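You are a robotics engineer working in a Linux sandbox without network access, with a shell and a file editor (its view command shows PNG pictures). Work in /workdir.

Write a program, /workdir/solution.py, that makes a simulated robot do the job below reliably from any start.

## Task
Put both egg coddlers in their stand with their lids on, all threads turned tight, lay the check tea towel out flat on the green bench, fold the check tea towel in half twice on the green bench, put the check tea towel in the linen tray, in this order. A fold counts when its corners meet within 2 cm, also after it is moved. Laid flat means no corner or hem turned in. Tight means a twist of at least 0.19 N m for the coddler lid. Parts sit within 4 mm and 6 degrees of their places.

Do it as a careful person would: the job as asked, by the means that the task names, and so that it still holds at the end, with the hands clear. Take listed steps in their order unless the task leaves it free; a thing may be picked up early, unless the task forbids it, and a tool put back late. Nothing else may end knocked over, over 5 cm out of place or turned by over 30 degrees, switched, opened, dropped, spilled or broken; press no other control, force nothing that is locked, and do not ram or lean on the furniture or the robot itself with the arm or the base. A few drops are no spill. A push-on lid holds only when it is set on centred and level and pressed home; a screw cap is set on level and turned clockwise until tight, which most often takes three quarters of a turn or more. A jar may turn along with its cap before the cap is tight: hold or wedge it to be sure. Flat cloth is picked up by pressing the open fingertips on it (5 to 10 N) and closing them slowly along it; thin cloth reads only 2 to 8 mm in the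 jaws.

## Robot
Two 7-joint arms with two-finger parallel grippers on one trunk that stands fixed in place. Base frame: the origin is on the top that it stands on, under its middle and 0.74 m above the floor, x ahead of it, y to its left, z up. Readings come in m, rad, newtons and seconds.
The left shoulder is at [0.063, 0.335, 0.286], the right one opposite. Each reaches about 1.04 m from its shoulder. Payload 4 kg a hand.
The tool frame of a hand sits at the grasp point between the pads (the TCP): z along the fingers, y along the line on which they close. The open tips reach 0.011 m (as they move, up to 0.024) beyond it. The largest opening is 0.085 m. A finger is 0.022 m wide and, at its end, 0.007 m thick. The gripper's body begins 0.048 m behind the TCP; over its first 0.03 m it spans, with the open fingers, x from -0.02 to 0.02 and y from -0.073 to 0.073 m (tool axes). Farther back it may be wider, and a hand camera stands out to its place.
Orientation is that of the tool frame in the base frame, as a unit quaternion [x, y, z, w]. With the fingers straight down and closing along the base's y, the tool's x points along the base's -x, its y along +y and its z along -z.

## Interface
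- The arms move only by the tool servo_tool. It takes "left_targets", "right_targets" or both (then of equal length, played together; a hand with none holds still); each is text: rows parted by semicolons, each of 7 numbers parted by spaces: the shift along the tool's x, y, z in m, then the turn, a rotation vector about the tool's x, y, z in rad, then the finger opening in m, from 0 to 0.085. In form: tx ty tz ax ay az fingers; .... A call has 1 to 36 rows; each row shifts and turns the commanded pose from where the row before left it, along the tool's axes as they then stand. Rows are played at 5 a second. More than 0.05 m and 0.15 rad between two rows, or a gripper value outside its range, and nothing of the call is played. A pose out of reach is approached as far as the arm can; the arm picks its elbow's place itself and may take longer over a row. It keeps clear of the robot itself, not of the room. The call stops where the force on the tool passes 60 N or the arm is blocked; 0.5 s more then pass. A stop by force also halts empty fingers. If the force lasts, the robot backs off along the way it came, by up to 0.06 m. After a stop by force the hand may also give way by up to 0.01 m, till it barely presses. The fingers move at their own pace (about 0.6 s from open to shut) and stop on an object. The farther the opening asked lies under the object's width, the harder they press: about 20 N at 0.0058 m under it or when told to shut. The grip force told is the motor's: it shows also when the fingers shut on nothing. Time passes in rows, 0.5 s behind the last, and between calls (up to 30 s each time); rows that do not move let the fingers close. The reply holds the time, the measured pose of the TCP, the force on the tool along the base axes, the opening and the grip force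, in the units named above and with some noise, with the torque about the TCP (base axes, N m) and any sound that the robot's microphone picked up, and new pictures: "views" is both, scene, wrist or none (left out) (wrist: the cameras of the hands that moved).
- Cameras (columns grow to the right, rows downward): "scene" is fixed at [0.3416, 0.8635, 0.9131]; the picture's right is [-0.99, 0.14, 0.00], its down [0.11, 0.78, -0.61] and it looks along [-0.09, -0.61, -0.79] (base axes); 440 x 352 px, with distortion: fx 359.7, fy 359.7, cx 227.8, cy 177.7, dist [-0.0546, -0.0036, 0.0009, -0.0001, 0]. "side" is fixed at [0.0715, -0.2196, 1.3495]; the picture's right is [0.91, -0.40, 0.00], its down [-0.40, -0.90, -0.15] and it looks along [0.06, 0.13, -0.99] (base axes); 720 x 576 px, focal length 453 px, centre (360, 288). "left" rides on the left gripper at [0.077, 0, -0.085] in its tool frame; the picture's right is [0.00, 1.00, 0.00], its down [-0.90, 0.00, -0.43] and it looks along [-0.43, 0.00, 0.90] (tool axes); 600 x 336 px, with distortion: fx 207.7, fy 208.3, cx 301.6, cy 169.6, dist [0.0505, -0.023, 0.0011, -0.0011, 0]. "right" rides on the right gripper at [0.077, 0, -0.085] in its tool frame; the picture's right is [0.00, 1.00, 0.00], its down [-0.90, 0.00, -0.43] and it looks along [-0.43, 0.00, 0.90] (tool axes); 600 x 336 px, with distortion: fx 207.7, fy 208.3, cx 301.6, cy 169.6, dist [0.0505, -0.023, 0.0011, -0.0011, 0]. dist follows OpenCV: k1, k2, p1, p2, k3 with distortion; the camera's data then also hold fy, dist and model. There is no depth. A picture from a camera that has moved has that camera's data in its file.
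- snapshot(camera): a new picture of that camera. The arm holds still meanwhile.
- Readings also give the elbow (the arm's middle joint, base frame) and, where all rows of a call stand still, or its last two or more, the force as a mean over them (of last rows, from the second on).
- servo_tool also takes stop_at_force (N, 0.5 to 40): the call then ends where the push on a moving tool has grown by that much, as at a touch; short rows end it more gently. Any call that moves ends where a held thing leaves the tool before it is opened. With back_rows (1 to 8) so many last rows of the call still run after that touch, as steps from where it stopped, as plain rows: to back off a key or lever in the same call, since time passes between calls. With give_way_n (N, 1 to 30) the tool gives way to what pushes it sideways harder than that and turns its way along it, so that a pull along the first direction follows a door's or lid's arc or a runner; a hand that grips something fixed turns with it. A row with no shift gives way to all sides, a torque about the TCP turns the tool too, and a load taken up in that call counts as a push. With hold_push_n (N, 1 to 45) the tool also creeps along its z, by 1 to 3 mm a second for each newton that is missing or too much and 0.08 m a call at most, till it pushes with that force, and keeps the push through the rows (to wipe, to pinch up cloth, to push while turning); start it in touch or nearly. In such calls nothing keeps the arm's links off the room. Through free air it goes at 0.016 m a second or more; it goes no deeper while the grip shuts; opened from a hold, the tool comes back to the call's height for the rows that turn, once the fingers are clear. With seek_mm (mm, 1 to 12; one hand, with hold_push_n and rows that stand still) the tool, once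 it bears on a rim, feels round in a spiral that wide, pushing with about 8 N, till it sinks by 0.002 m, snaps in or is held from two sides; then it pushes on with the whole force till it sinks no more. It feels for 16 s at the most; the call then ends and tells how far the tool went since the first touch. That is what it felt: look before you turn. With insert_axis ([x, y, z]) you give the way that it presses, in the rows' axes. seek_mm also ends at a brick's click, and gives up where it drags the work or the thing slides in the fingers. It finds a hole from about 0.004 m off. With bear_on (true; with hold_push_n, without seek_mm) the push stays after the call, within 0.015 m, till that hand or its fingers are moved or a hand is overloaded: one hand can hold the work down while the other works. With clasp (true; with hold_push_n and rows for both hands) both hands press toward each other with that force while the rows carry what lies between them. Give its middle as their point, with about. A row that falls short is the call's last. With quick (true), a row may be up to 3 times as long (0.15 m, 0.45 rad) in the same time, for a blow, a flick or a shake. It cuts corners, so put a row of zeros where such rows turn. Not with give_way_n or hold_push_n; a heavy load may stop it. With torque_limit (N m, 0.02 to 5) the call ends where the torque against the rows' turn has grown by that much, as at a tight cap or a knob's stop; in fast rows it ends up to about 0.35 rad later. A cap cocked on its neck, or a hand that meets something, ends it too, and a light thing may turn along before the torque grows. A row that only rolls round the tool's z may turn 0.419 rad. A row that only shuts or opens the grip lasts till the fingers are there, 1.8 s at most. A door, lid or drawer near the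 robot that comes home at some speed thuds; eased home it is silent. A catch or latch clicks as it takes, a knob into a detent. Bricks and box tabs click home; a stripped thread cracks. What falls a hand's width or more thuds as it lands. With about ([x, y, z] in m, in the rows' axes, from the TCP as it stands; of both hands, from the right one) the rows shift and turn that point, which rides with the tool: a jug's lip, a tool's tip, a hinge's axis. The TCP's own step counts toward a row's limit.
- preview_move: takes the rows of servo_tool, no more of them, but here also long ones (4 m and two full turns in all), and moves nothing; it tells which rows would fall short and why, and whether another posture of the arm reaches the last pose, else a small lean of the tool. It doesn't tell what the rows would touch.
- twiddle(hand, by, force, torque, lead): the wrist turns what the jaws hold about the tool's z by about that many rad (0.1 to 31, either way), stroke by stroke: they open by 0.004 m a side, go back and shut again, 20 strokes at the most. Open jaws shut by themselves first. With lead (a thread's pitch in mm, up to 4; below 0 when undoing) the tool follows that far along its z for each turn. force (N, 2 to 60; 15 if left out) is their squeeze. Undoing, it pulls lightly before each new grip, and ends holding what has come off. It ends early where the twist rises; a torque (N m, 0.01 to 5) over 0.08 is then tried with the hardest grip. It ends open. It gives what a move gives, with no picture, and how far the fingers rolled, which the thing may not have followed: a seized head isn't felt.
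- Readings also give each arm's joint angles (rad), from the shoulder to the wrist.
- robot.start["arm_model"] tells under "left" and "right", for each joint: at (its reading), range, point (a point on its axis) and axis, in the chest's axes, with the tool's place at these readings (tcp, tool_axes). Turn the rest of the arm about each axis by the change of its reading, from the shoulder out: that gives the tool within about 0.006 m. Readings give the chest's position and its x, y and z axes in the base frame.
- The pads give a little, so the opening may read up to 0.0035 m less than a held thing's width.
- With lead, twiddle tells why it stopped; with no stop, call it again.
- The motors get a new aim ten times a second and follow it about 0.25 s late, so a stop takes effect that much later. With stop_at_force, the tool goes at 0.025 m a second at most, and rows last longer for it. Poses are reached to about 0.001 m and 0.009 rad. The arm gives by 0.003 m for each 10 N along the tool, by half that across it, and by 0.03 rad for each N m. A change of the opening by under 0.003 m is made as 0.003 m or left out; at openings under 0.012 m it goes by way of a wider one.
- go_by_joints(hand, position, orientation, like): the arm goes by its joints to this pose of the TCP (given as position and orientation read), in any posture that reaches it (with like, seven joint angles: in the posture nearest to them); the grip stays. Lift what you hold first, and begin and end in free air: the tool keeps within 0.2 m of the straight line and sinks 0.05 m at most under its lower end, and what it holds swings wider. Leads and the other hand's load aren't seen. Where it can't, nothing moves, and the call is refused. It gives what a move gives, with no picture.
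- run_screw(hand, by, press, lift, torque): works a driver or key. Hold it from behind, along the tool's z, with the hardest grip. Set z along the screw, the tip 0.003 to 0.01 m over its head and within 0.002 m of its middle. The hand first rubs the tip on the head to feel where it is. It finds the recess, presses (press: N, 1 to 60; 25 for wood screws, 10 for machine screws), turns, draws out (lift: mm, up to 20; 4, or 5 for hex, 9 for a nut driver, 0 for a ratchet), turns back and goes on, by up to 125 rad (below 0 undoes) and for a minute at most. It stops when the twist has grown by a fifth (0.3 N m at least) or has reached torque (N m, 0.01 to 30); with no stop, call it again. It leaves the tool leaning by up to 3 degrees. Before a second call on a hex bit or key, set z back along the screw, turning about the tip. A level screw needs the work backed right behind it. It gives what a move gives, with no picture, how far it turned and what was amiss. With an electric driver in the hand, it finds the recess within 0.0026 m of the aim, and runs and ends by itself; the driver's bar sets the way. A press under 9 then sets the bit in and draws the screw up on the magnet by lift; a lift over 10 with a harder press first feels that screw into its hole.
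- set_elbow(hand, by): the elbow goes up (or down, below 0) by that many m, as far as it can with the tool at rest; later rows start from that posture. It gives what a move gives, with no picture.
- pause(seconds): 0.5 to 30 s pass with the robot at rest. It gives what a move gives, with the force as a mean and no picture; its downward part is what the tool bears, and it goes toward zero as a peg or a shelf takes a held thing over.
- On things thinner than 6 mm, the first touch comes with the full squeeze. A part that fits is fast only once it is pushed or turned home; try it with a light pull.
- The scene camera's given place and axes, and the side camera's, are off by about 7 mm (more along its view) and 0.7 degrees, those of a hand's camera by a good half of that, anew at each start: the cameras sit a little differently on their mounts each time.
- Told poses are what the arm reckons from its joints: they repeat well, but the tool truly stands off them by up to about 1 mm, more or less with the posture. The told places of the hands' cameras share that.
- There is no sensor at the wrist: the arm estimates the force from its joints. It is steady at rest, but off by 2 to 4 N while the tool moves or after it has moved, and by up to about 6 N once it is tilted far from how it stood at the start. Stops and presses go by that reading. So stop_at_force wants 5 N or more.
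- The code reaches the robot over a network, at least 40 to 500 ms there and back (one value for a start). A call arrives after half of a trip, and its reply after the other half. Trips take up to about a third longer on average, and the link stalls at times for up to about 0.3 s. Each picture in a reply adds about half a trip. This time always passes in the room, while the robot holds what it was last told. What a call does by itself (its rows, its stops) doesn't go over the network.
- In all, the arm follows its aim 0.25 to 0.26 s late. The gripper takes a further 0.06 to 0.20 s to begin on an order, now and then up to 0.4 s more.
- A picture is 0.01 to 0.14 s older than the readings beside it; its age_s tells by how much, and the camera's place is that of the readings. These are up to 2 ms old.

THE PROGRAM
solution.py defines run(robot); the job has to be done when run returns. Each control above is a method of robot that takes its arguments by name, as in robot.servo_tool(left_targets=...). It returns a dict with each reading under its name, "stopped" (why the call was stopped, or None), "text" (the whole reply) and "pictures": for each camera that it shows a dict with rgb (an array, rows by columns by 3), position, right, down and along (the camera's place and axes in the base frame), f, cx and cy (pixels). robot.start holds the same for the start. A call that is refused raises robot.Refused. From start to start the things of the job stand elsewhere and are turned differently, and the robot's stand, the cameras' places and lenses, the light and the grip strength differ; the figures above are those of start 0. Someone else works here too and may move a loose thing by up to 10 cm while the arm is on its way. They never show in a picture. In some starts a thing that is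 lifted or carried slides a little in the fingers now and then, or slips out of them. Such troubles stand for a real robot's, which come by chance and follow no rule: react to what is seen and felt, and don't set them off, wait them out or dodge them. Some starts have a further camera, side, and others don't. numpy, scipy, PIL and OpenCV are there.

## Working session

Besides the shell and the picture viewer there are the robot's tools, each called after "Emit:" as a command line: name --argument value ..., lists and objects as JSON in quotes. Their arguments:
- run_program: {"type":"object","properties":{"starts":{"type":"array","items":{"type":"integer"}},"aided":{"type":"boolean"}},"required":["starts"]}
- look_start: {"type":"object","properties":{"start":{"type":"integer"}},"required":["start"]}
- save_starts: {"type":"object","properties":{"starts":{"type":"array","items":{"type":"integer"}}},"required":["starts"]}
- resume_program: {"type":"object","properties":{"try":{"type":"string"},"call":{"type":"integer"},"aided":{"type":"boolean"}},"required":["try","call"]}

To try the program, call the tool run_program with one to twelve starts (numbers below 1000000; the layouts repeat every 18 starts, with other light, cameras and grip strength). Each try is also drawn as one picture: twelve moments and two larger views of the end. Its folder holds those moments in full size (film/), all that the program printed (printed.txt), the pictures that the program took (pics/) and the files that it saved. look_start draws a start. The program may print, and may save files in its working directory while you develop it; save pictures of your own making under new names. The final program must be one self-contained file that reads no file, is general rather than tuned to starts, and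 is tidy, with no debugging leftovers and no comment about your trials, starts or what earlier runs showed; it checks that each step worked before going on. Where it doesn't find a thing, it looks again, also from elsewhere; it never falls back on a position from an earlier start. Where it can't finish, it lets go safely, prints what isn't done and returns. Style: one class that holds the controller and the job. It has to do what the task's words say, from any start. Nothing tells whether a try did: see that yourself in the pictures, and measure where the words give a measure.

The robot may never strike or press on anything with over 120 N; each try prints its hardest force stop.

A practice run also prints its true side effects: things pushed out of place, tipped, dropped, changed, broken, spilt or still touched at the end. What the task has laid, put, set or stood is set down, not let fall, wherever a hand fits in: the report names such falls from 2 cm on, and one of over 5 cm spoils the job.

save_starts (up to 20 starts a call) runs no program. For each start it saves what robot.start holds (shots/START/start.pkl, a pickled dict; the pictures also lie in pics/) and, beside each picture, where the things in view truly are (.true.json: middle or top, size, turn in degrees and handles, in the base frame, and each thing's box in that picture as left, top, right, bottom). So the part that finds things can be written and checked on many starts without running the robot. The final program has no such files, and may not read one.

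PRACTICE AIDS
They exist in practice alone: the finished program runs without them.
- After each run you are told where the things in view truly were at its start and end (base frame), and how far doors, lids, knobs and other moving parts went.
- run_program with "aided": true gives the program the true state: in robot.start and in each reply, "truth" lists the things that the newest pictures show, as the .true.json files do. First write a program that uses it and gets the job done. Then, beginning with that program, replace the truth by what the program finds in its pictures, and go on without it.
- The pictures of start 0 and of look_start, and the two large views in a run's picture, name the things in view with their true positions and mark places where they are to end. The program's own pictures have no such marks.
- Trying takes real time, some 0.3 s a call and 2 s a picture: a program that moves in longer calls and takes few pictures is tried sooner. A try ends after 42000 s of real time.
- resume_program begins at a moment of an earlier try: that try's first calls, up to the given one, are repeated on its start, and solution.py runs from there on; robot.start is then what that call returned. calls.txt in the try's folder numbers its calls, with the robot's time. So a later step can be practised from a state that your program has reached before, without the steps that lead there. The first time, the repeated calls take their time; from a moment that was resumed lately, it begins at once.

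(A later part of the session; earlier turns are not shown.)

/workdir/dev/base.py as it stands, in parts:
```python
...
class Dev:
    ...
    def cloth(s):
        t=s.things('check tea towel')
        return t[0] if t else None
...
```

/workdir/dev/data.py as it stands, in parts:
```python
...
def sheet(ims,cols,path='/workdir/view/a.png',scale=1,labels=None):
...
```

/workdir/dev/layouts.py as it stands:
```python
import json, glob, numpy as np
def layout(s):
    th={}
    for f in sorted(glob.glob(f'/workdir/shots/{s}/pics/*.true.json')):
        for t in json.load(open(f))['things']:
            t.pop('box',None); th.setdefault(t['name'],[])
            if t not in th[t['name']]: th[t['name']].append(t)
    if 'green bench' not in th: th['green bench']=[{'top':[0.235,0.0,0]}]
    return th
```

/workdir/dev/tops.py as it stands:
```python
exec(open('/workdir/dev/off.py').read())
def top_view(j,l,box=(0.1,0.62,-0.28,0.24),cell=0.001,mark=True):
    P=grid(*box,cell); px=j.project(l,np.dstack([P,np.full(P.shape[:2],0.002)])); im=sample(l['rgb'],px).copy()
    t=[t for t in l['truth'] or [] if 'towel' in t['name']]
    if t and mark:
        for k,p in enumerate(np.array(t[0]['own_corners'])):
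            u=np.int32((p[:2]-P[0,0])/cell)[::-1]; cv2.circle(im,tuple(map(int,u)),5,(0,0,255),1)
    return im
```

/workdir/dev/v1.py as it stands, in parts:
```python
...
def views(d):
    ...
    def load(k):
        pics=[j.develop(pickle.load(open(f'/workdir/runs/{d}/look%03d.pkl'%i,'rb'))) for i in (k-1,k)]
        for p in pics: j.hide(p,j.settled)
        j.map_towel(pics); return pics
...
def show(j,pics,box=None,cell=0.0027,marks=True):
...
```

```bash
cd /workdir && ls runs/022_start22 runs/022_start22/film | tr '\n' ' ' | cut -c1-1800; sed -n '/VIEW pics 25/,/VIEW pics 29/p' runs/022_start22/log.txt | cut -c1-230; cat tile.py dev/t7.py
```

```text
runs/022_start22: calls.txt film film.png log.txt look001.pkl look002.pkl look003.pkl look004.pkl look005.pkl look006.pkl look007.pkl look008.pkl look009.pkl look010.pkl look011.pkl look012.pkl look013.pkl look014.pkl look015.pkl look016.pkl look017.pkl look018.pkl look019.pkl look020.pkl look021.pkl look022.pkl look023.pkl look024.pkl look025.pkl look026.pkl look027.pkl look028.pkl look029.pkl look030.pkl look031.pkl look032.pkl look033.pkl look034.pkl look035.pkl pics printed.txt sc01_hang.png sc02_hang.png sc03_hang.png sc04_hang.png sc05_hang.png sc06_hang.png sc07_hang.png sc08_hang.png sc09_hang.png sc10_hang.png sc11_hang.png sc12_hang.png sc13_hang.png solution.py state.pkl  runs/022_start22/film: 00_0s.png 01_44s.png 02_80s.png 03_113s.png 04_166s.png 05_236s.png 06_325s.png 07_413s.png 08_526s.png 09_605s.png 10_662s.png 11_726s.png 
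[102] 279s VIEW pics 25 [[472,-339,1],[209,-316,1],[180,102,1],[495,94,1]] open 0.94 top 0.025
   sides [-0.0312  0.0204  0.013   0.0122] stray 0.0130
   hems [(43, 1, 1), (41, 1, 0), (30, 1, 1), (21, 0, 0)]
  ACT hem 43 c2 [ 0.4723 -0.3273] [0.496  0.0836]
  ACT turn
   room [-0.0015  0.0049 -0.095  -0.095 ] twist [ 5.0131  8.3505  7.1936 10.531 ]
   room [ 0.0075 -0.1543  0.0075 -0.1543] twist [ 7.4053 10.4034  6.1546  9.1528]
[106] 298s pinched [ 0.468  0.076  0.025 -1.565  0.004  0.001] 0.0035 F[-1.  0. 13.] [ 0.447 -0.315  0.025  1.487  0.002 -0.013] 0.0024 F[-1.  0. 13.]
[108] 305s hang [ 0.193 -0.194  0.319 -0.03  -0.     0.008] 0.0028 F[-0.  2. -1.] [ 0.486 -0.201  0.324  3.128 -0.002  0.002] 0.0024 F[ 1. -0. -0.]
[111] 313s laid [ 0.192  0.003  0.031 -0.03  -0.002  0.002] 0.0032 F[0. 1. 1.] [ 0.484 -0.     0.031  3.128 -0.002  0.004] 0.0024 F[-0.  0.  2.]
   room [ 0.0075 -0.1543  0.0075 -0.1543] twist [ 7.4053 10.4034  6.1546  9.1528]
[116] 336s pinched [ 0.487 -0.001  0.025 -3.14  -0.006  0.   ] 0.0080 F[ 0.  0. 12.] [ 0.191  0.001  0.025  0.004  0.002 -0.   ] 0.0035 F[ 1. -0. 13.]
[119] 347s hang [ 0.373  0.144  0.44  -1.568  0.011  0.003] 0.0021 F[ 0. -4. -1.] [ 0.377 -0.247  0.44   1.574  0.003 -0.   ] 0.0035 F[-0.  7. -1.]
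[122] 358s laid [ 0.224  0.097  0.033 -1.565  0.     0.003] 0.0021 F[ 1. -2.  5.] [ 0.229 -0.291  0.035  1.577 -0.152  0.252] 0.0035 F[-1.  5.  2.]
   iron
[123] 361s ironed [ 0.208  0.099  0.024 -1.565 -0.006  0.009] 0.0357 F[3. 2. 9.] [ 0.211 -0.293  0.029  1.576 -0.156  0.251] 0.0357 F[1. 1. 2.]
[127] 367s VIEW pics 27 [[195,70,1],[468,112,1],[466,-321,1],[214,-320,1]] open 0.87 top 0.025
   sides [-0.0274  0.019  -0.0437  0.0216] stray 0.0080
   hems [(43, 1, 1), (42, 1, 1), (27, 1, 1), (26, 1, 1)]
  ACT hem 43 c2 [ 0.4674 -0.3078] [0.47   0.1031]
  ACT turn
   room [-0.0015  0.0049 -0.0947 -0.0947] twist [ 4.9724  8.3505  7.1026 10.4807]
   room [ 0.0075 -0.1543  0.0075 -0.1543] twist [ 7.4053 10.4034  6.1546  9.1528]
[131] 380s pinched [ 0.441  0.096  0.025 -1.509  0.01   0.004] 0.0024 F[-2.  1. 14.] [ 0.437 -0.307  0.025  1.551  0.001 -0.004] 0.0024 F[ 0.  1. 12.]
[133] 388s hang [ 0.192 -0.199  0.327 -0.002 -0.004  0.002] 0.0024 F[-0.  2. -1.] [ 0.485 -0.199  0.326  3.142  0.002  0.002] 0.0024 F[ 2. -0. -2.]
[136] 395s laid [ 0.189 -0.001  0.03  -0.006 -0.004  0.002] 0.0024 F[1. 0. 0.] [ 0.484 -0.     0.031 -3.134 -0.004  0.   ] 0.0024 F[0. 0. 2.]
   room [ 0.0075 -0.1543  0.0075 -0.1543] twist [ 7.4053 10.4034  6.1546  9.1528]
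[142] 426s pinched [ 0.488 -0.004  0.026 -3.142 -0.002  0.008] 0.0080 F[-0. -2. 13.] [ 0.191  0.     0.025  0.006  0.002 -0.   ] 0.0049 F[-0. -1. 13.]
[145] 437s hang [ 0.375  0.144  0.439 -1.572 -0.003 -0.003] 0.0028 F[-1. -1. -1.] [ 0.376 -0.25   0.44   1.574 -0.003  0.   ] 0.0032 F[ 1.  3. -1.]
[148] 448s laid [ 0.224  0.094  0.032 -1.565 -0.003  0.006] 0.0028 F[-1.  1.  1.] [ 0.23  -0.29   0.034  1.578 -0.145  0.253] 0.0032 F[ 0. -0.  2.]
   iron
[149] 451s ironed [ 0.209  0.094  0.024 -1.565  0.003  0.006] 0.0357 F[4. 0. 8.] [ 0.211 -0.29   0.028  1.574 -0.148  0.251] 0.0357 F[0. 2. 3.]
[153] 457s VIEW pics 29 [[463,-326,1],[185,-304,1],[179,100,1],[468,106,14]] open 0.87 top 0.027
import sys, cv2, numpy as np, os
# usage: tile.py out cols scale files...
out,cols,scale=sys.argv[1],int(sys.argv[2]),float(sys.argv[3])
ims=[]
for f in sys.argv[4:]:
    im=cv2.imread(f); im=cv2.resize(im,None,fx=scale,fy=scale,interpolation=cv2.INTER_CUBIC if scale>1 else cv2.INTER_AREA)
    cv2.putText(im,os.path.basename(f)[:-4],(4,16),0,0.5,(0,0,0),3); cv2.putText(im,os.path.basename(f)[:-4],(4,16),0,0.5,(0,255,255),1); ims.append(im)
H=max(i.shape[0] for i in ims); W=max(i.shape[1] for i in ims)
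ims=[cv2.copyMakeBorder(i,0,H-i.shape[0],0,W-i.shape[1],cv2.BORDER_CONSTANT) for i in ims]
while len(ims)%cols: ims.append(np.zeros_like(ims[0]))
cv2.imwrite(out,np.vstack([np.hstack(ims[i:i+cols]) for i in range(0,len(ims),cols)]))
exec(open('/workdir/dev/tops.py').read())
from layouts import layout
def show(j,pics,lab,box=None):
    c=j.cloth.mean(0) if len(j.cloth) else np.array([.3,0]); box=box or (0.08,0.6,c[1]-.28,c[1]+.28); cell=0.0016
    P=grid(*box,cell); acc=0;n=0
    for l in pics:
        px=j.project(l,np.dstack([P,np.full(P.shape[:2],0.002)])); w=(sample(l['seen'],px)>0.99)[...,None]; acc=acc+sample(l['rgb'],px)*np.float32(w); n=n+w
    im=np.uint8(acc/np.maximum(n,1)).copy(); U=lambda p:tuple(map(int,((p[:2]-P[0,0])/cell)[::-1].round()))
    m=np.uint8(j.towel_at('cloth',P)>0.5); cv2.drawContours(im,cv2.findContours(m,0,1)[0],-1,(0,90,0),1)
    for d in j.dots(): cv2.circle(im,U(d),2,(0,0,0),-1)
    for row,cs in j.hems():
        cv2.polylines(im,[np.int32([U(d) for d in row])],False,(0,0,255),2)
        for d,k in zip(row[[0,-1]],cs):
            if k: cv2.circle(im,U(d),6,(255,255,0),2)
    return im
def bench(j,n):
    b=layout(n%18)['green bench'][0]['top']; j.bench=dict(back=b[0]-.34,front=b[0]+.34,right=b[1]-.59,left=b[1]+.59)
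if __name__=='__main__':
    ims=[];lab=[]
    for d,idx in [('012_start72',[0]),('012_start72',[5]),('012_start72',[6]),('012_start73',[3]),('012_start76',[0]),('012_start76',[3]),('012_start80',[0]),('012_start80',[3]),('012_start81',[3]),('012_start82',[0]),('012_start82',[3]),('012_start87',[6]),('012_start87',[8]),('012_start90',[4]),('013_start87',[0,1]),('015_start87',[0,1]),('015_start87',[2,3]),('020_start87',[0,1]),('020_start87',[4,5]),('020_start87',[8])]:
        n=int(d.split('start')[1]); L=looks(d); j=job(n); bench(j,n); pics=[j.develop(dict(L[i])) for i in idx]
        j.map_towel(pics); ims.append(show(j,pics,d)); c,s=j.outline(); lab.append(d[:3]+' %d %s %d'%(n,np.int32(1000*norm(c-np.roll(c,-1,0))),1000*s))
    sheet(ims,5,labels=lab)
```

```bash
cd /workdir && cat > dev/crop.py <<'E'
"""crops of the near hem in the hand pictures: crop.py RUN_start:pic ..."""
exec(open('/workdir/dev/v1.py').read().split("if __name__")[0].split('"""')[-1] if 0 else open('/workdir/dev/v1.py').read().rsplit("if __name__",1)[0])
ims=[];lab=[]
for a in sys.argv[1:]:
    d,k=a.split(':'); j,out,load=views(d); pics=load(int(k)); c=j.cloth.mean(0)
    ims.append(show(j,pics,box=(c[0]-.19,c[0]+.19,c[1]-.25,c[1]+.25),cell=0.001,marks=False)); lab.append(a)
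sheet(ims,3,labels=lab)
E
python3 dev/crop.py 022_start22:27 022_start22:29 022_start22:35 022_start18:26 022_start18:28 022_start32:27 022_start26:22 022_start32:33 022_start45:22; python3 tile.py view/b.png 4 1 runs/022_start22/sc0[4-7]_hang.png runs/022_start22/film/0[6-9]*.png
```

```text
(no output)
```

View /workdir/view/a.png

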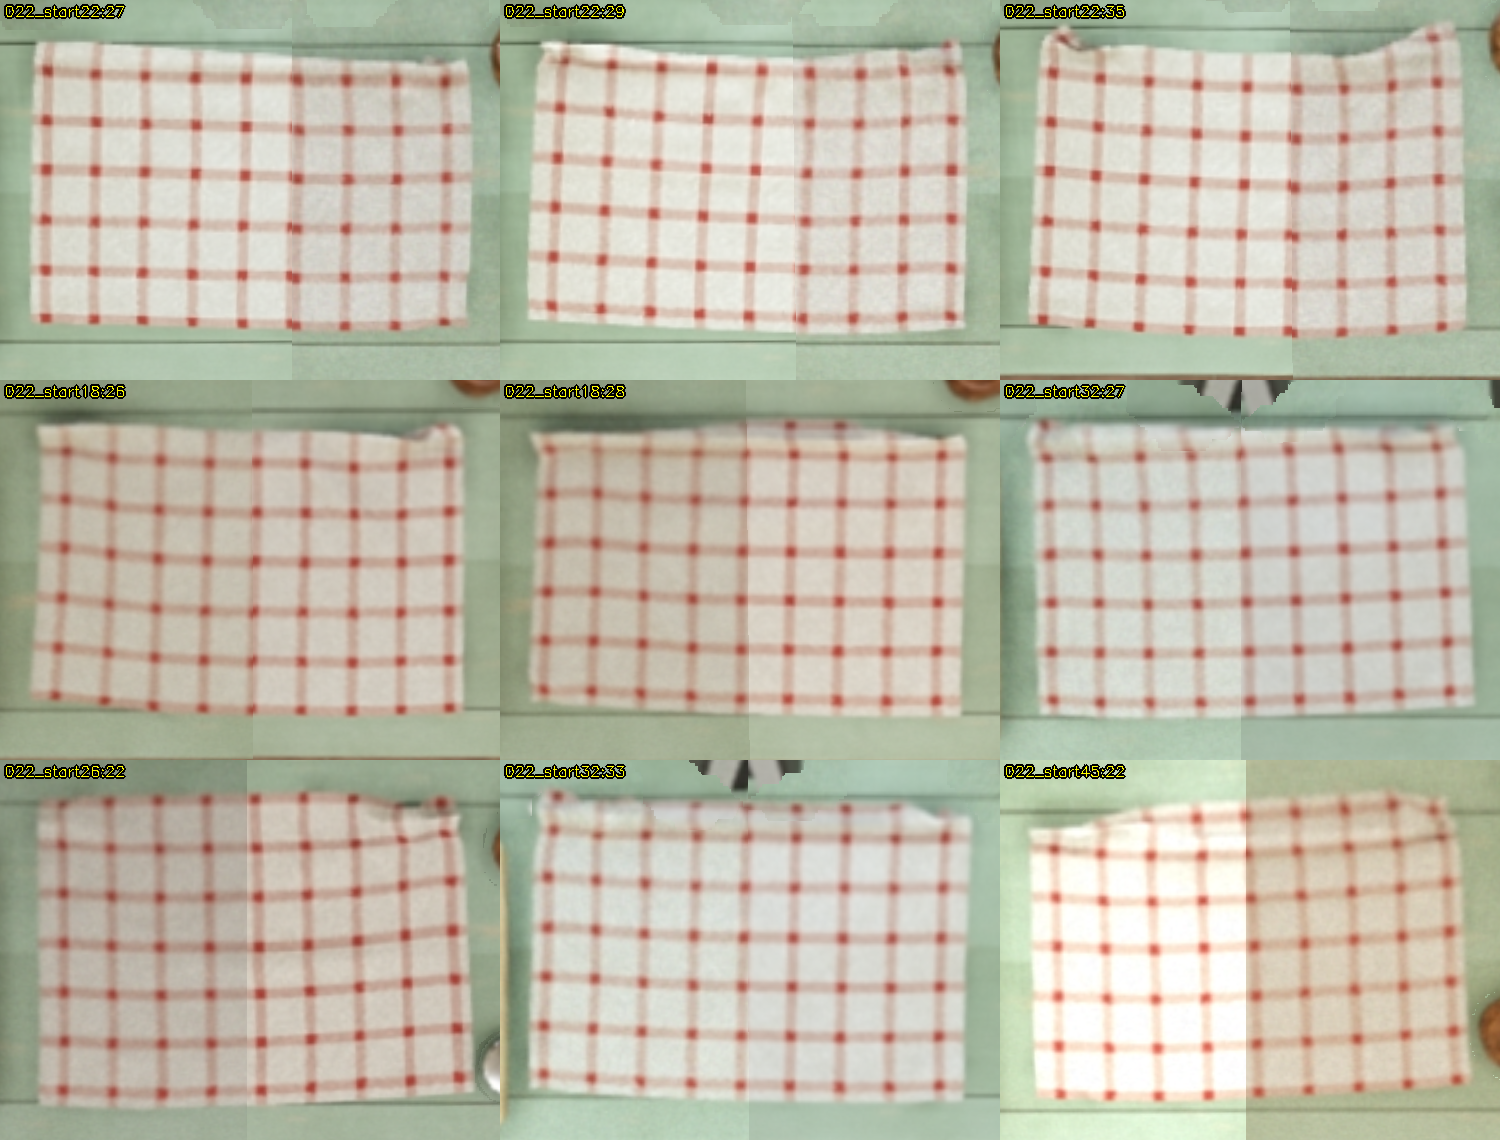

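View /workdir/view/b.png

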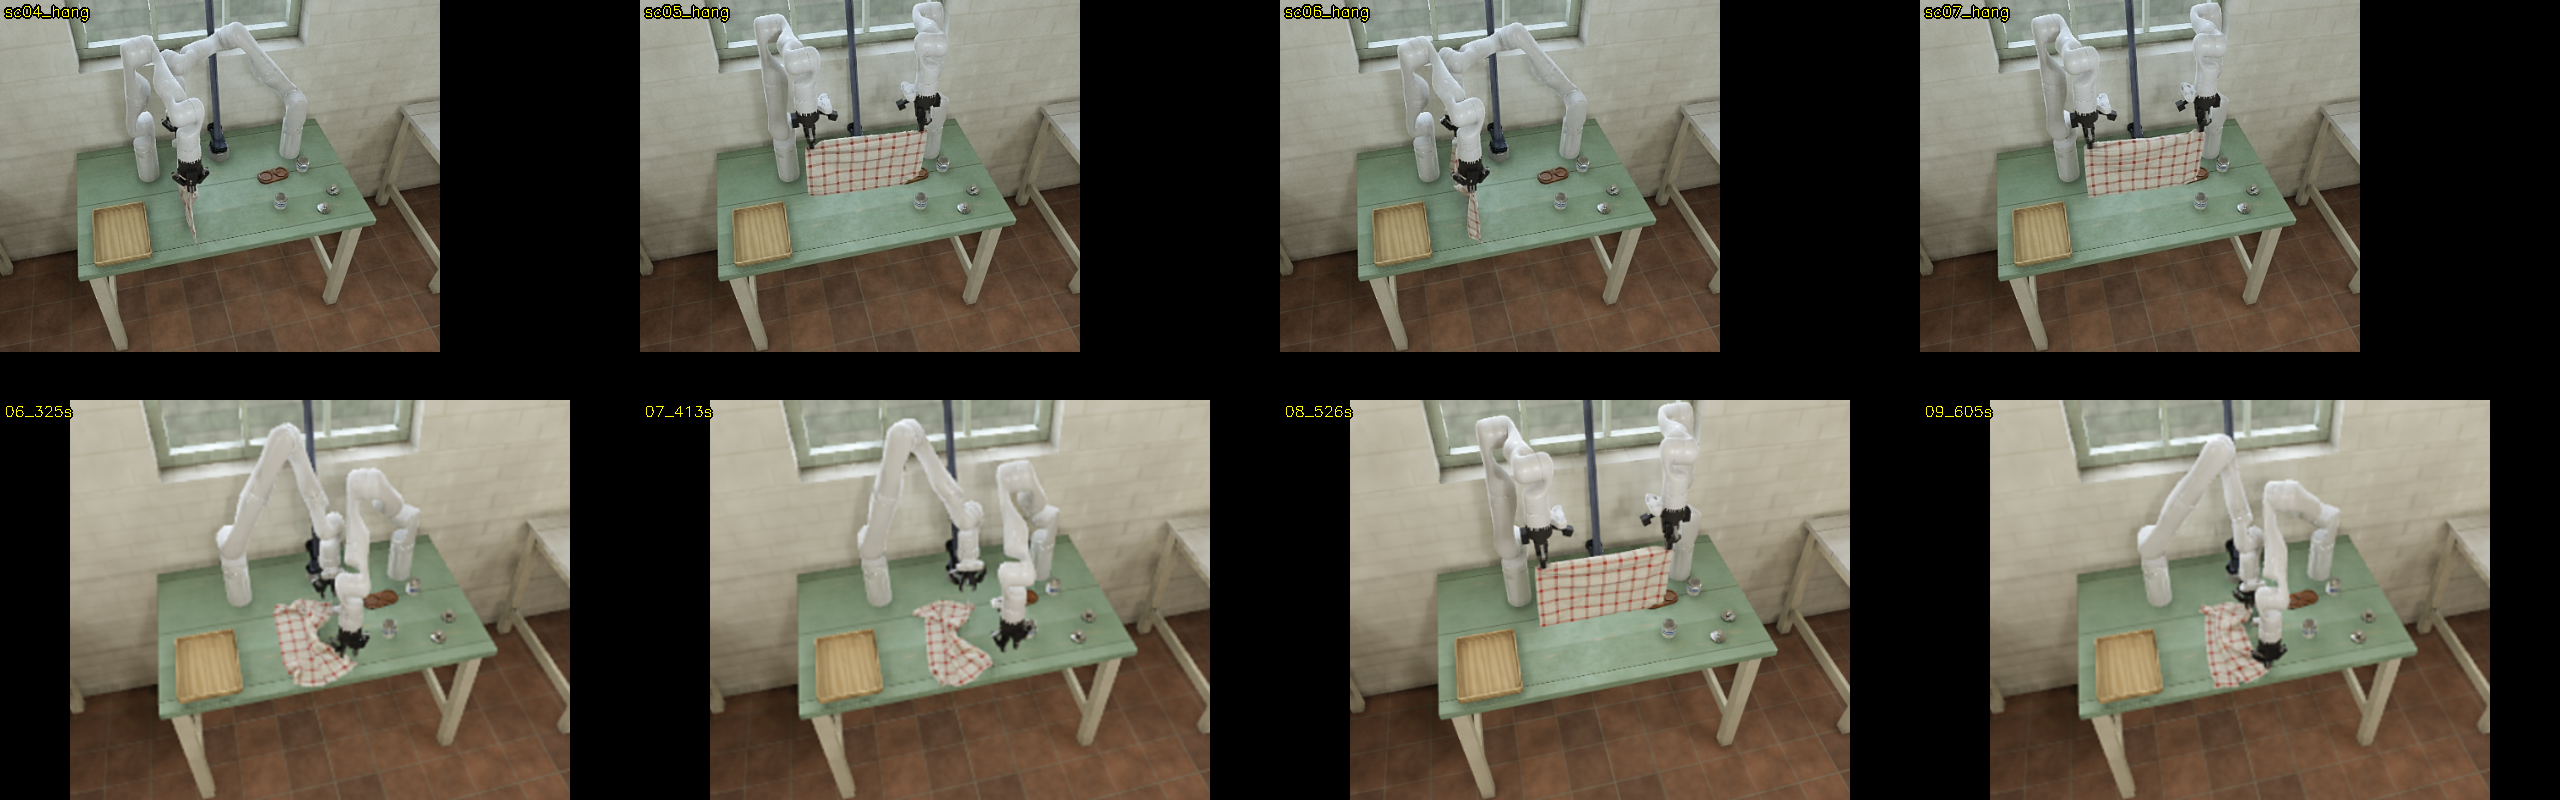

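```bash
cd /workdir && for s in 26 32; do sed -n '/ACT fold 1/,$p' runs/022_start$s/log.txt | grep -v "^ *tray" | cut -c1-200 | head -32; done; ls runs/022_start26/sc* runs/022_start32/sc* | tr '\n' ' '
python3 - <<'E'
exec(open('/workdir/dev/v1.py').read().rsplit("if __name__",1)[0])
ims=[];lab=[]
for a in '022_start26:24 022_start26:26 022_start26:34 022_start32:35 022_start32:37 022_start32:45'.split():
    d,k=a.split(':'); j,out,load=views(d); pics=load(int(k)); c=j.cloth.mean(0)
    ims.append(show(j,pics,box=(c[0]-.14,c[0]+.14,c[1]-.19,c[1]+.19),cell=0.0008,marks=False)); lab.append(a)
sheet(ims,3,labels=lab)
E
```

```text
  ACT fold 1
   room [-0.0551 -0.0551  0.0239  0.0239] twist [9.6233 9.1446 6.6291 6.1505]
[84] 215s pinched [ 0.249 -0.027  0.026  0.018  0.002 -0.012] 0.0028 F[-1.  3. 12.] [ 0.517 -0.018  0.025 -3.118 -0.012 -0.002] 0.0036 F[-0. -1. 13.]
[86] 220s hang [ 0.424  0.132  0.261 -1.571  0.004 -0.004] 0.0028 F[-1.  1.  0.] [ 0.423 -0.132  0.262  1.571 -0.004  0.007] 0.0028 F[-1.  1.  2.]
[88] 228s laid [ 0.323  0.135  0.031 -1.571 -0.004  0.001] 0.0028 F[-2.  1.  2.] [ 0.324 -0.133  0.03   1.574  0.001 -0.007] 0.0028 F[-2. -0.  3.]
[93] 234s VIEW pics 24 [[517,-157,1],[517,159,1],[521,159,2],[519,-154,3]] open 0.51 top 0.009
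   sides [0.008  0.0053 0.0107 0.0038] stray 0.0074
  folded True
  ACT fold 2
   room [ 0.0221  0.0221 -0.0183 -0.0183] twist [ 6.3696  4.4728 10.9261  9.0293]
[96] 244s pinched [ 0.496 -0.031  0.026 -1.559  0.008 -0.037] 0.0056 F[ 1.  1. 12.] [ 0.336 -0.03   0.025 -1.559 -0.005  0.048] 0.0064 F[-5.  1. 14.]
[98] 250s hang [ 0.422  0.155  0.207  0.006 -0.002 -0.054] 0.0056 F[-2.  1.  1.] [ 0.422 -0.004  0.208 -0.004 -0.     0.046] 0.0036 F[-2.  1.  2.]
[100] 256s laid [ 0.41   0.155  0.032  0.004  0.004 -0.048] 0.0052 F[-0.  1.  3.] [ 0.41  -0.005  0.032  0.004  0.006  0.054] 0.0036 F[-2.  1.  2.]
[105] 262s VIEW pics 26 [[529,178,1],[531,164,3],[475,183,3],[525,181,2]] open 0.26 top 0.026
   sides [0.0047 0.0007 0.0163 0.0037] stray 0.0102
  folded False
  ACT stow
[108] 264s VIEW pics 28 [[529,178,1],[531,164,3],[475,183,3],[525,181,2]] open 0.26 top 0.026
[112] 274s tray [ 0.379  0.38   0.329  0.008  0.142 -0.001] 0.0852 F[-2.  0.  2.] [ 0.42  -0.51   0.041 -0.    -0.004 -0.002] 0.0068 F[-1.  1.  0.]
[118] 283s VIEW pics 30 [[529,178,1],[531,164,3],[475,183,3],[525,181,2]] open 0.26 top 0.026
[121] 286s VIEW pics 32 [[529,178,1],[531,164,3],[475,183,3],[525,181,2]] open 0.26 top 0.026
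   room [-0.0317 -0.0317 -0.0545  0.0133] twist [10.742   8.2331  7.548   5.0391]
[124] 295s pinched [ 0.394  0.156  0.028 -1.519  0.05   0.086] 0.0072 F[-6. -0. 13.] [ 0.402  0.002  0.027 -1.506 -0.055  0.085] 0.0064 F[-4.  1. 12.]
[126] 301s hang [ 0.344 -0.016  0.165  0.002  0.044  0.002] 0.0024 F[0. 2. 2.] [ 0.502 -0.015  0.166  0.    -0.048 -0.   ] 0.0040 F[-2.  0.  1.]
[128] 304s laid [ 0.344 -0.213  0.041  0.002  0.05   0.002] 0.0024 F[-1.  2.  1.] [ 0.503 -0.211  0.044  0.    -0.048  0.006] 0.0044 F[-3.  2.  7.]
[133] 313s VIEW pics 34 [[437,-9,1],[447,-11,1],[334,-72,12],[333,-77,13]] open 0.3 top 0.049
[136] 315s VIEW pics 36 [[437,-9,1],[447,-11,1],[334,-72,12],[333,-77,13]] open 0.3 top 0.049
[140] 324s tray [ 0.38   0.381  0.33  -0.     0.15   0.004] 0.0852 F[-2.  3.  2.] [ 0.423 -0.061  0.042 -0.002 -0.002 -0.   ] 0.0112 F[-1.  1.  1.]
[146] 332s VIEW pics 38 [[345,-132,5],[365,-132,1],[250,-145,8],[249,-145,10]] open 0.29 top 0.05
  ACT fold 1
   room [-0.1048  0.0095 -0.1048  0.0096] twist [10.0226  7.1641  8.9814  6.1229]
[190] 579s pinched [ 0.42   0.025  0.025  3.11  -0.006 -0.   ] 0.0024 F[-0. -0. 14.] [ 0.164  0.036  0.026 -0.026 -0.     0.006] 0.0020 F[-1. -2. 14.]
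[192] 585s hang [ 0.327  0.127  0.261 -1.574 -0.003  0.006] 0.0024 F[-1.  0. -0.] [ 0.326 -0.126  0.262  1.568 -0.     0.003] 0.0020 F[-0.  0. -1.]
[194] 593s laid [ 0.226  0.126  0.031 -1.572  0.003  0.   ] 0.0024 F[-1. -0.  2.] [ 0.228 -0.128  0.03   1.568  0.    -0.   ] 0.0020 F[1. 1. 2.]
[199] 600s VIEW pics 35 [[417,157,1],[424,-157,1],[426,-161,2],[421,151,7]] open 0.5 top 0.011
   sides [0.0104 0.0065 0.0095 0.0008] stray 0.0081
  folded True
  ACT fold 2
   room [ 0.0187  0.0187 -0.0456 -0.0456] twist [ 6.0056  4.811  10.5754  9.3807]
[202] 609s pinched [ 0.4   -0.039  0.025 -1.569  0.01  -0.038] 0.0024 F[ 2. -2. 11.] [ 0.24  -0.035  0.026 -1.571 -0.01   0.052] 0.0024 F[-2.  0. 15.]
[204] 615s hang [ 0.328  0.18   0.209 -0.004 -0.006 -0.048] 0.0024 F[-1. -1. -0.] [ 0.328  0.021  0.208  0.006 -0.004  0.048] 0.0020 F[-1.  1. -0.]
[206] 621s laid [ 0.313  0.18   0.031 -0.002  0.006 -0.05 ] 0.0024 F[ 1. -1.  1.] [0.313 0.02  0.032 0.006 0.004 0.048] 0.0020 F[1. 1. 2.]
[211] 628s VIEW pics 37 [[321,122,1],[495,-27,-6],[433,195,1],[413,185,1]] open 0.28 top 0.054
   sides [ 0.0589  0.0759 -0.0307 -0.0115] stray 0.0347
  folded False
  ACT stow
[214] 630s VIEW pics 39 [[321,122,1],[495,-27,-6],[433,195,1],[413,185,1]] open 0.28 top 0.054
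[219] 641s tray [ 0.381  0.38   0.33  -0.004  0.146 -0.004] 0.0852 F[-1. -1. -0.] [ 0.322 -0.422  0.041 -0.006  0.004  0.002] 0.0072 F[-0.  1.  0.]
[225] 648s VIEW pics 41 [[321,122,1],[495,-27,-6],[433,195,1],[413,185,1]] open 0.28 top 0.054
[228] 651s VIEW pics 43 [[321,122,1],[495,-27,-6],[433,195,1],[413,185,1]] open 0.28 top 0.054
   room [-0.0745 -0.0745 -0.0545  0.0133] twist [10.445   8.0956  7.7648  5.4153]
[231] 660s pinched [ 0.308  0.181  0.026 -1.478  0.051  0.087] 0.0028 F[-4. -1. 14.] [ 0.322  0.027  0.029 -1.47  -0.048  0.086] 0.0116 F[-3.  0. 12.]
[233] 666s hang [ 0.255 -0.06   0.165 -0.01   0.056  0.006] 0.0028 F[ 0. -1.  1.] [ 0.413 -0.062  0.166 -0.006 -0.054 -0.   ] 0.0048 F[ 1.  1. -1.]
[235] 670s laid [ 0.253 -0.257  0.042 -0.004  0.046 -0.006] 0.0028 F[-1. -1.  0.] [ 0.412 -0.257  0.043 -0.01  -0.046  0.006] 0.0048 F[0. 3. 7.]
[240] 679s VIEW pics 45 [[374,-83,45],[491,-155,-93],[236,-133,7],[288,-142,7]] open 0.33 top 0.062
[243] 681s VIEW pics 47 [[374,-83,45],[491,-155,-93],[236,-133,7],[288,-142,7]] open 0.33 top 0.062
[248] 692s tray [ 0.38   0.379  0.331 -0.     0.15   0.004] 0.0852 F[-1. -0.  1.] [ 0.331 -0.106  0.041 -0.004 -0.002 -0.004] 0.0068 F[ 2. -0.  0.]
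[254] 701s VIEW pics 49 [[291,4,48],[519,-114,-43],[162,-12,7],[211,-28,7]] open 0.39 top 0.062
runs/022_start26/sc01_hang.png runs/022_start26/sc02_hang.png runs/022_start26/sc03_hang.png runs/022_start26/sc04_hang.png runs/022_start26/sc05_hang.png runs/022_start26/sc06_hang.png runs/022_start32/sc01_hang.png runs/022_start32/sc02_hang.png runs/022_start32/sc03_hang.png runs/022_start32/sc04_hang.png runs/022_start32/sc05_hang.png runs/022_start32/sc06_hang.png runs/022_start32/sc07_hang.png runs/022_start32/sc08_hang.png runs/022_start32/sc09_hang.png runs/022_start32/sc10_hang.png runs/022_start32/sc11_hang.png runs/022_start32/sc12_hang.png runs/022_start32/sc13_hang.png runs/022_start32/sc14_hang.png 
```

View /workdir/view/a.png

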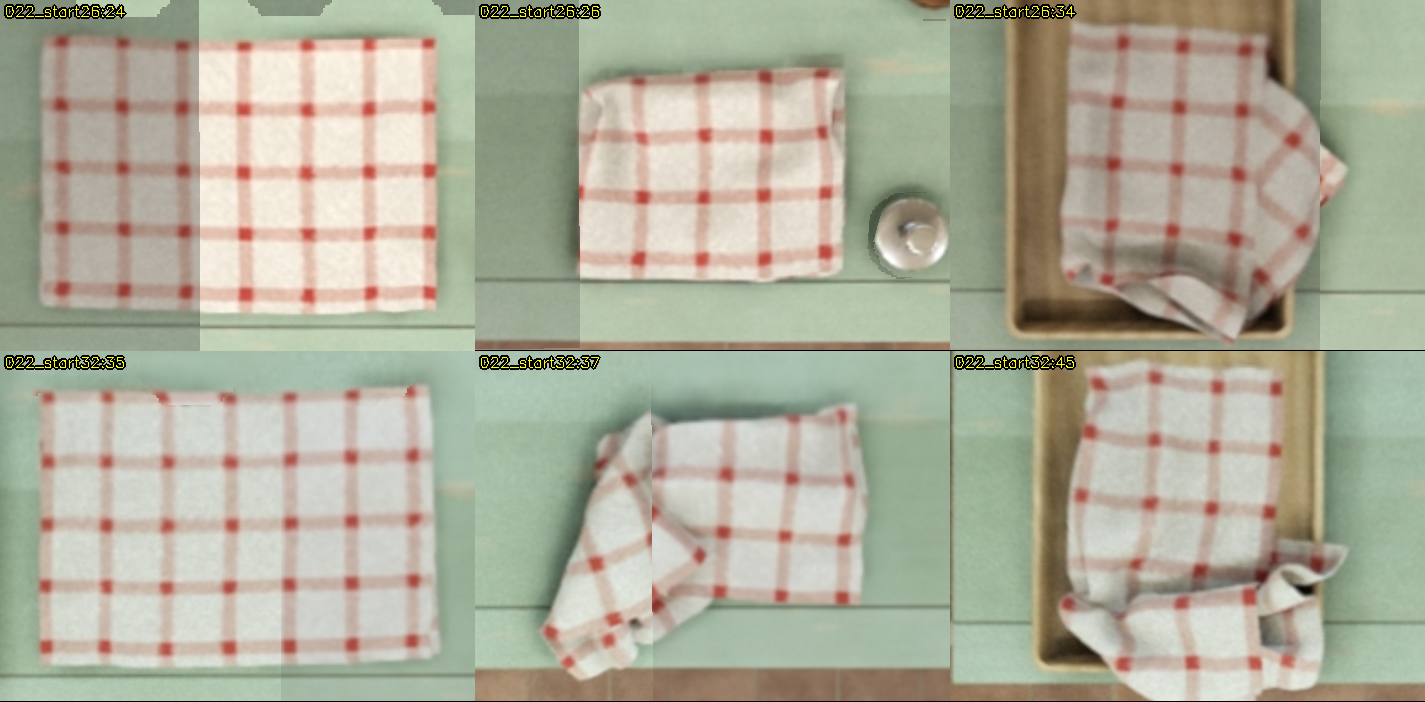

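```bash
cd /workdir
cat dev/xc.py; cut -c1-200 dev/model.py; sed -n '76,95p' runs/022_start26/calls.txt | cut -c1-120; python3 - <<'E'
import cv2
ims=[cv2.resize(cv2.imread(f'/workdir/runs/022_start{s}/{n}_hang.png')[90:260,110:310],None,fx=2.6,fy=2.6,interpolation=cv2.INTER_CUBIC) for s,n in ((26,'sc04'),(26,'sc05'),(26,'sc06'),(32,'sc12'),(32,'sc13'),(32,'sc14'))]
import numpy as np
cv2.imwrite('/workdir/view/a.png',np.vstack([np.hstack(ims[:3]),np.hstack(ims[3:])]))
E
```

```text
import random
class Common(DevJob):
    def __init__(s,robot):
        robot.start.setdefault('arm_model',MODEL); robot.start.setdefault('chest position',CHEST)
        DevJob.__init__(s,robot)
        for h in HANDS: s.grip[h]=0.0 if s.gap(h)<0.012 else min(s.gap(h),OPEN)
    def towel(s): return s.true('check tea towel')[0]
    def corners(s): return np.array(s.towel()['own_corners'])
    def scene(s,tag):
        r=s.call('snapshot',camera='scene'); s.nsc=getattr(s,'nsc',0)+1
        cv2.imwrite('sc%02d_%s.png'%(s.nsc,tag),r['pictures']['scene']['rgb'][:,:,::-1])
        t=s.towel(); c=s.corners()
        log('[%d] %.0fs'%(s.ncall,s.now['time_s']),tag,str(np.round(1000*c).astype(int).tolist()).replace(', ',','),'sides',np.int32(1000*norm(c-np.roll(c,-1,0))),'open',t.get('lies_open'),'top',t.get('top_z'),'gaps',s.gap('left'),s.gap('right'))
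    def know(s):
        s.scene('start'); b=s.true('green bench')[0]['top']; s.bench=dict(back=b[0]-.34,front=b[0]+.34,right=b[1]-.59,left=b[1]+.59)
        K={'egg coddler':'jar','coddler lid':'lid','coddler stand':'stand','dry tray':'tray'}
        s.things=[dict(kind=K[t['name']],at=np.array((t.get('centre') or t['top'])[:2]),z=0.0,yaw=np.radians(t['yaw']+90)) for t in s.truth if t['name'] in K]
    def together(s,ways,step=0.03,**o):
        stopped=s.play(s.paced(ways,step,ease=True),**o)
        if stopped:
            log('  TROUBLE',s.gap('left'),s.gap('right'))
            s.play(s.paced({h:np.atleast_2d(w)[-1:] for h,w in ways.items()},step,ease=True))
MODEL={'left': {'at': [0.41225, 0.45745, 1.08141, 1.66278, -0.42028, 1.27636, -2.3897], 'range': [[-3.05433, 3.05433], [-2.19911, 2.19911], [-3.05433, 3.05433], [0.03491, 2.53073], [-3.05433, 3.05433]
CHEST=[0.0, -0.0001, 0.2858]
76 188.4 s servo_tool
77 192.6 s servo_tool
78 192.7 s snapshot
79 192.8 s snapshot
80 195.6 s set_elbow
81 202.0 s servo_tool
82 204.1 s set_elbow
83 205.5 s servo_tool
84 214.6 s servo_tool
85 216.1 s servo_tool
86 220.3 s servo_tool
87 220.4 s snapshot
88 228.0 s servo_tool
89 229.6 s servo_tool
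90 231.2 s servo_tool
91 234.4 s servo_tool
92 234.5 s snapshot
93 234.7 s snapshot
94 238.6 s servo_tool
95 239.9 s servo_tool
```

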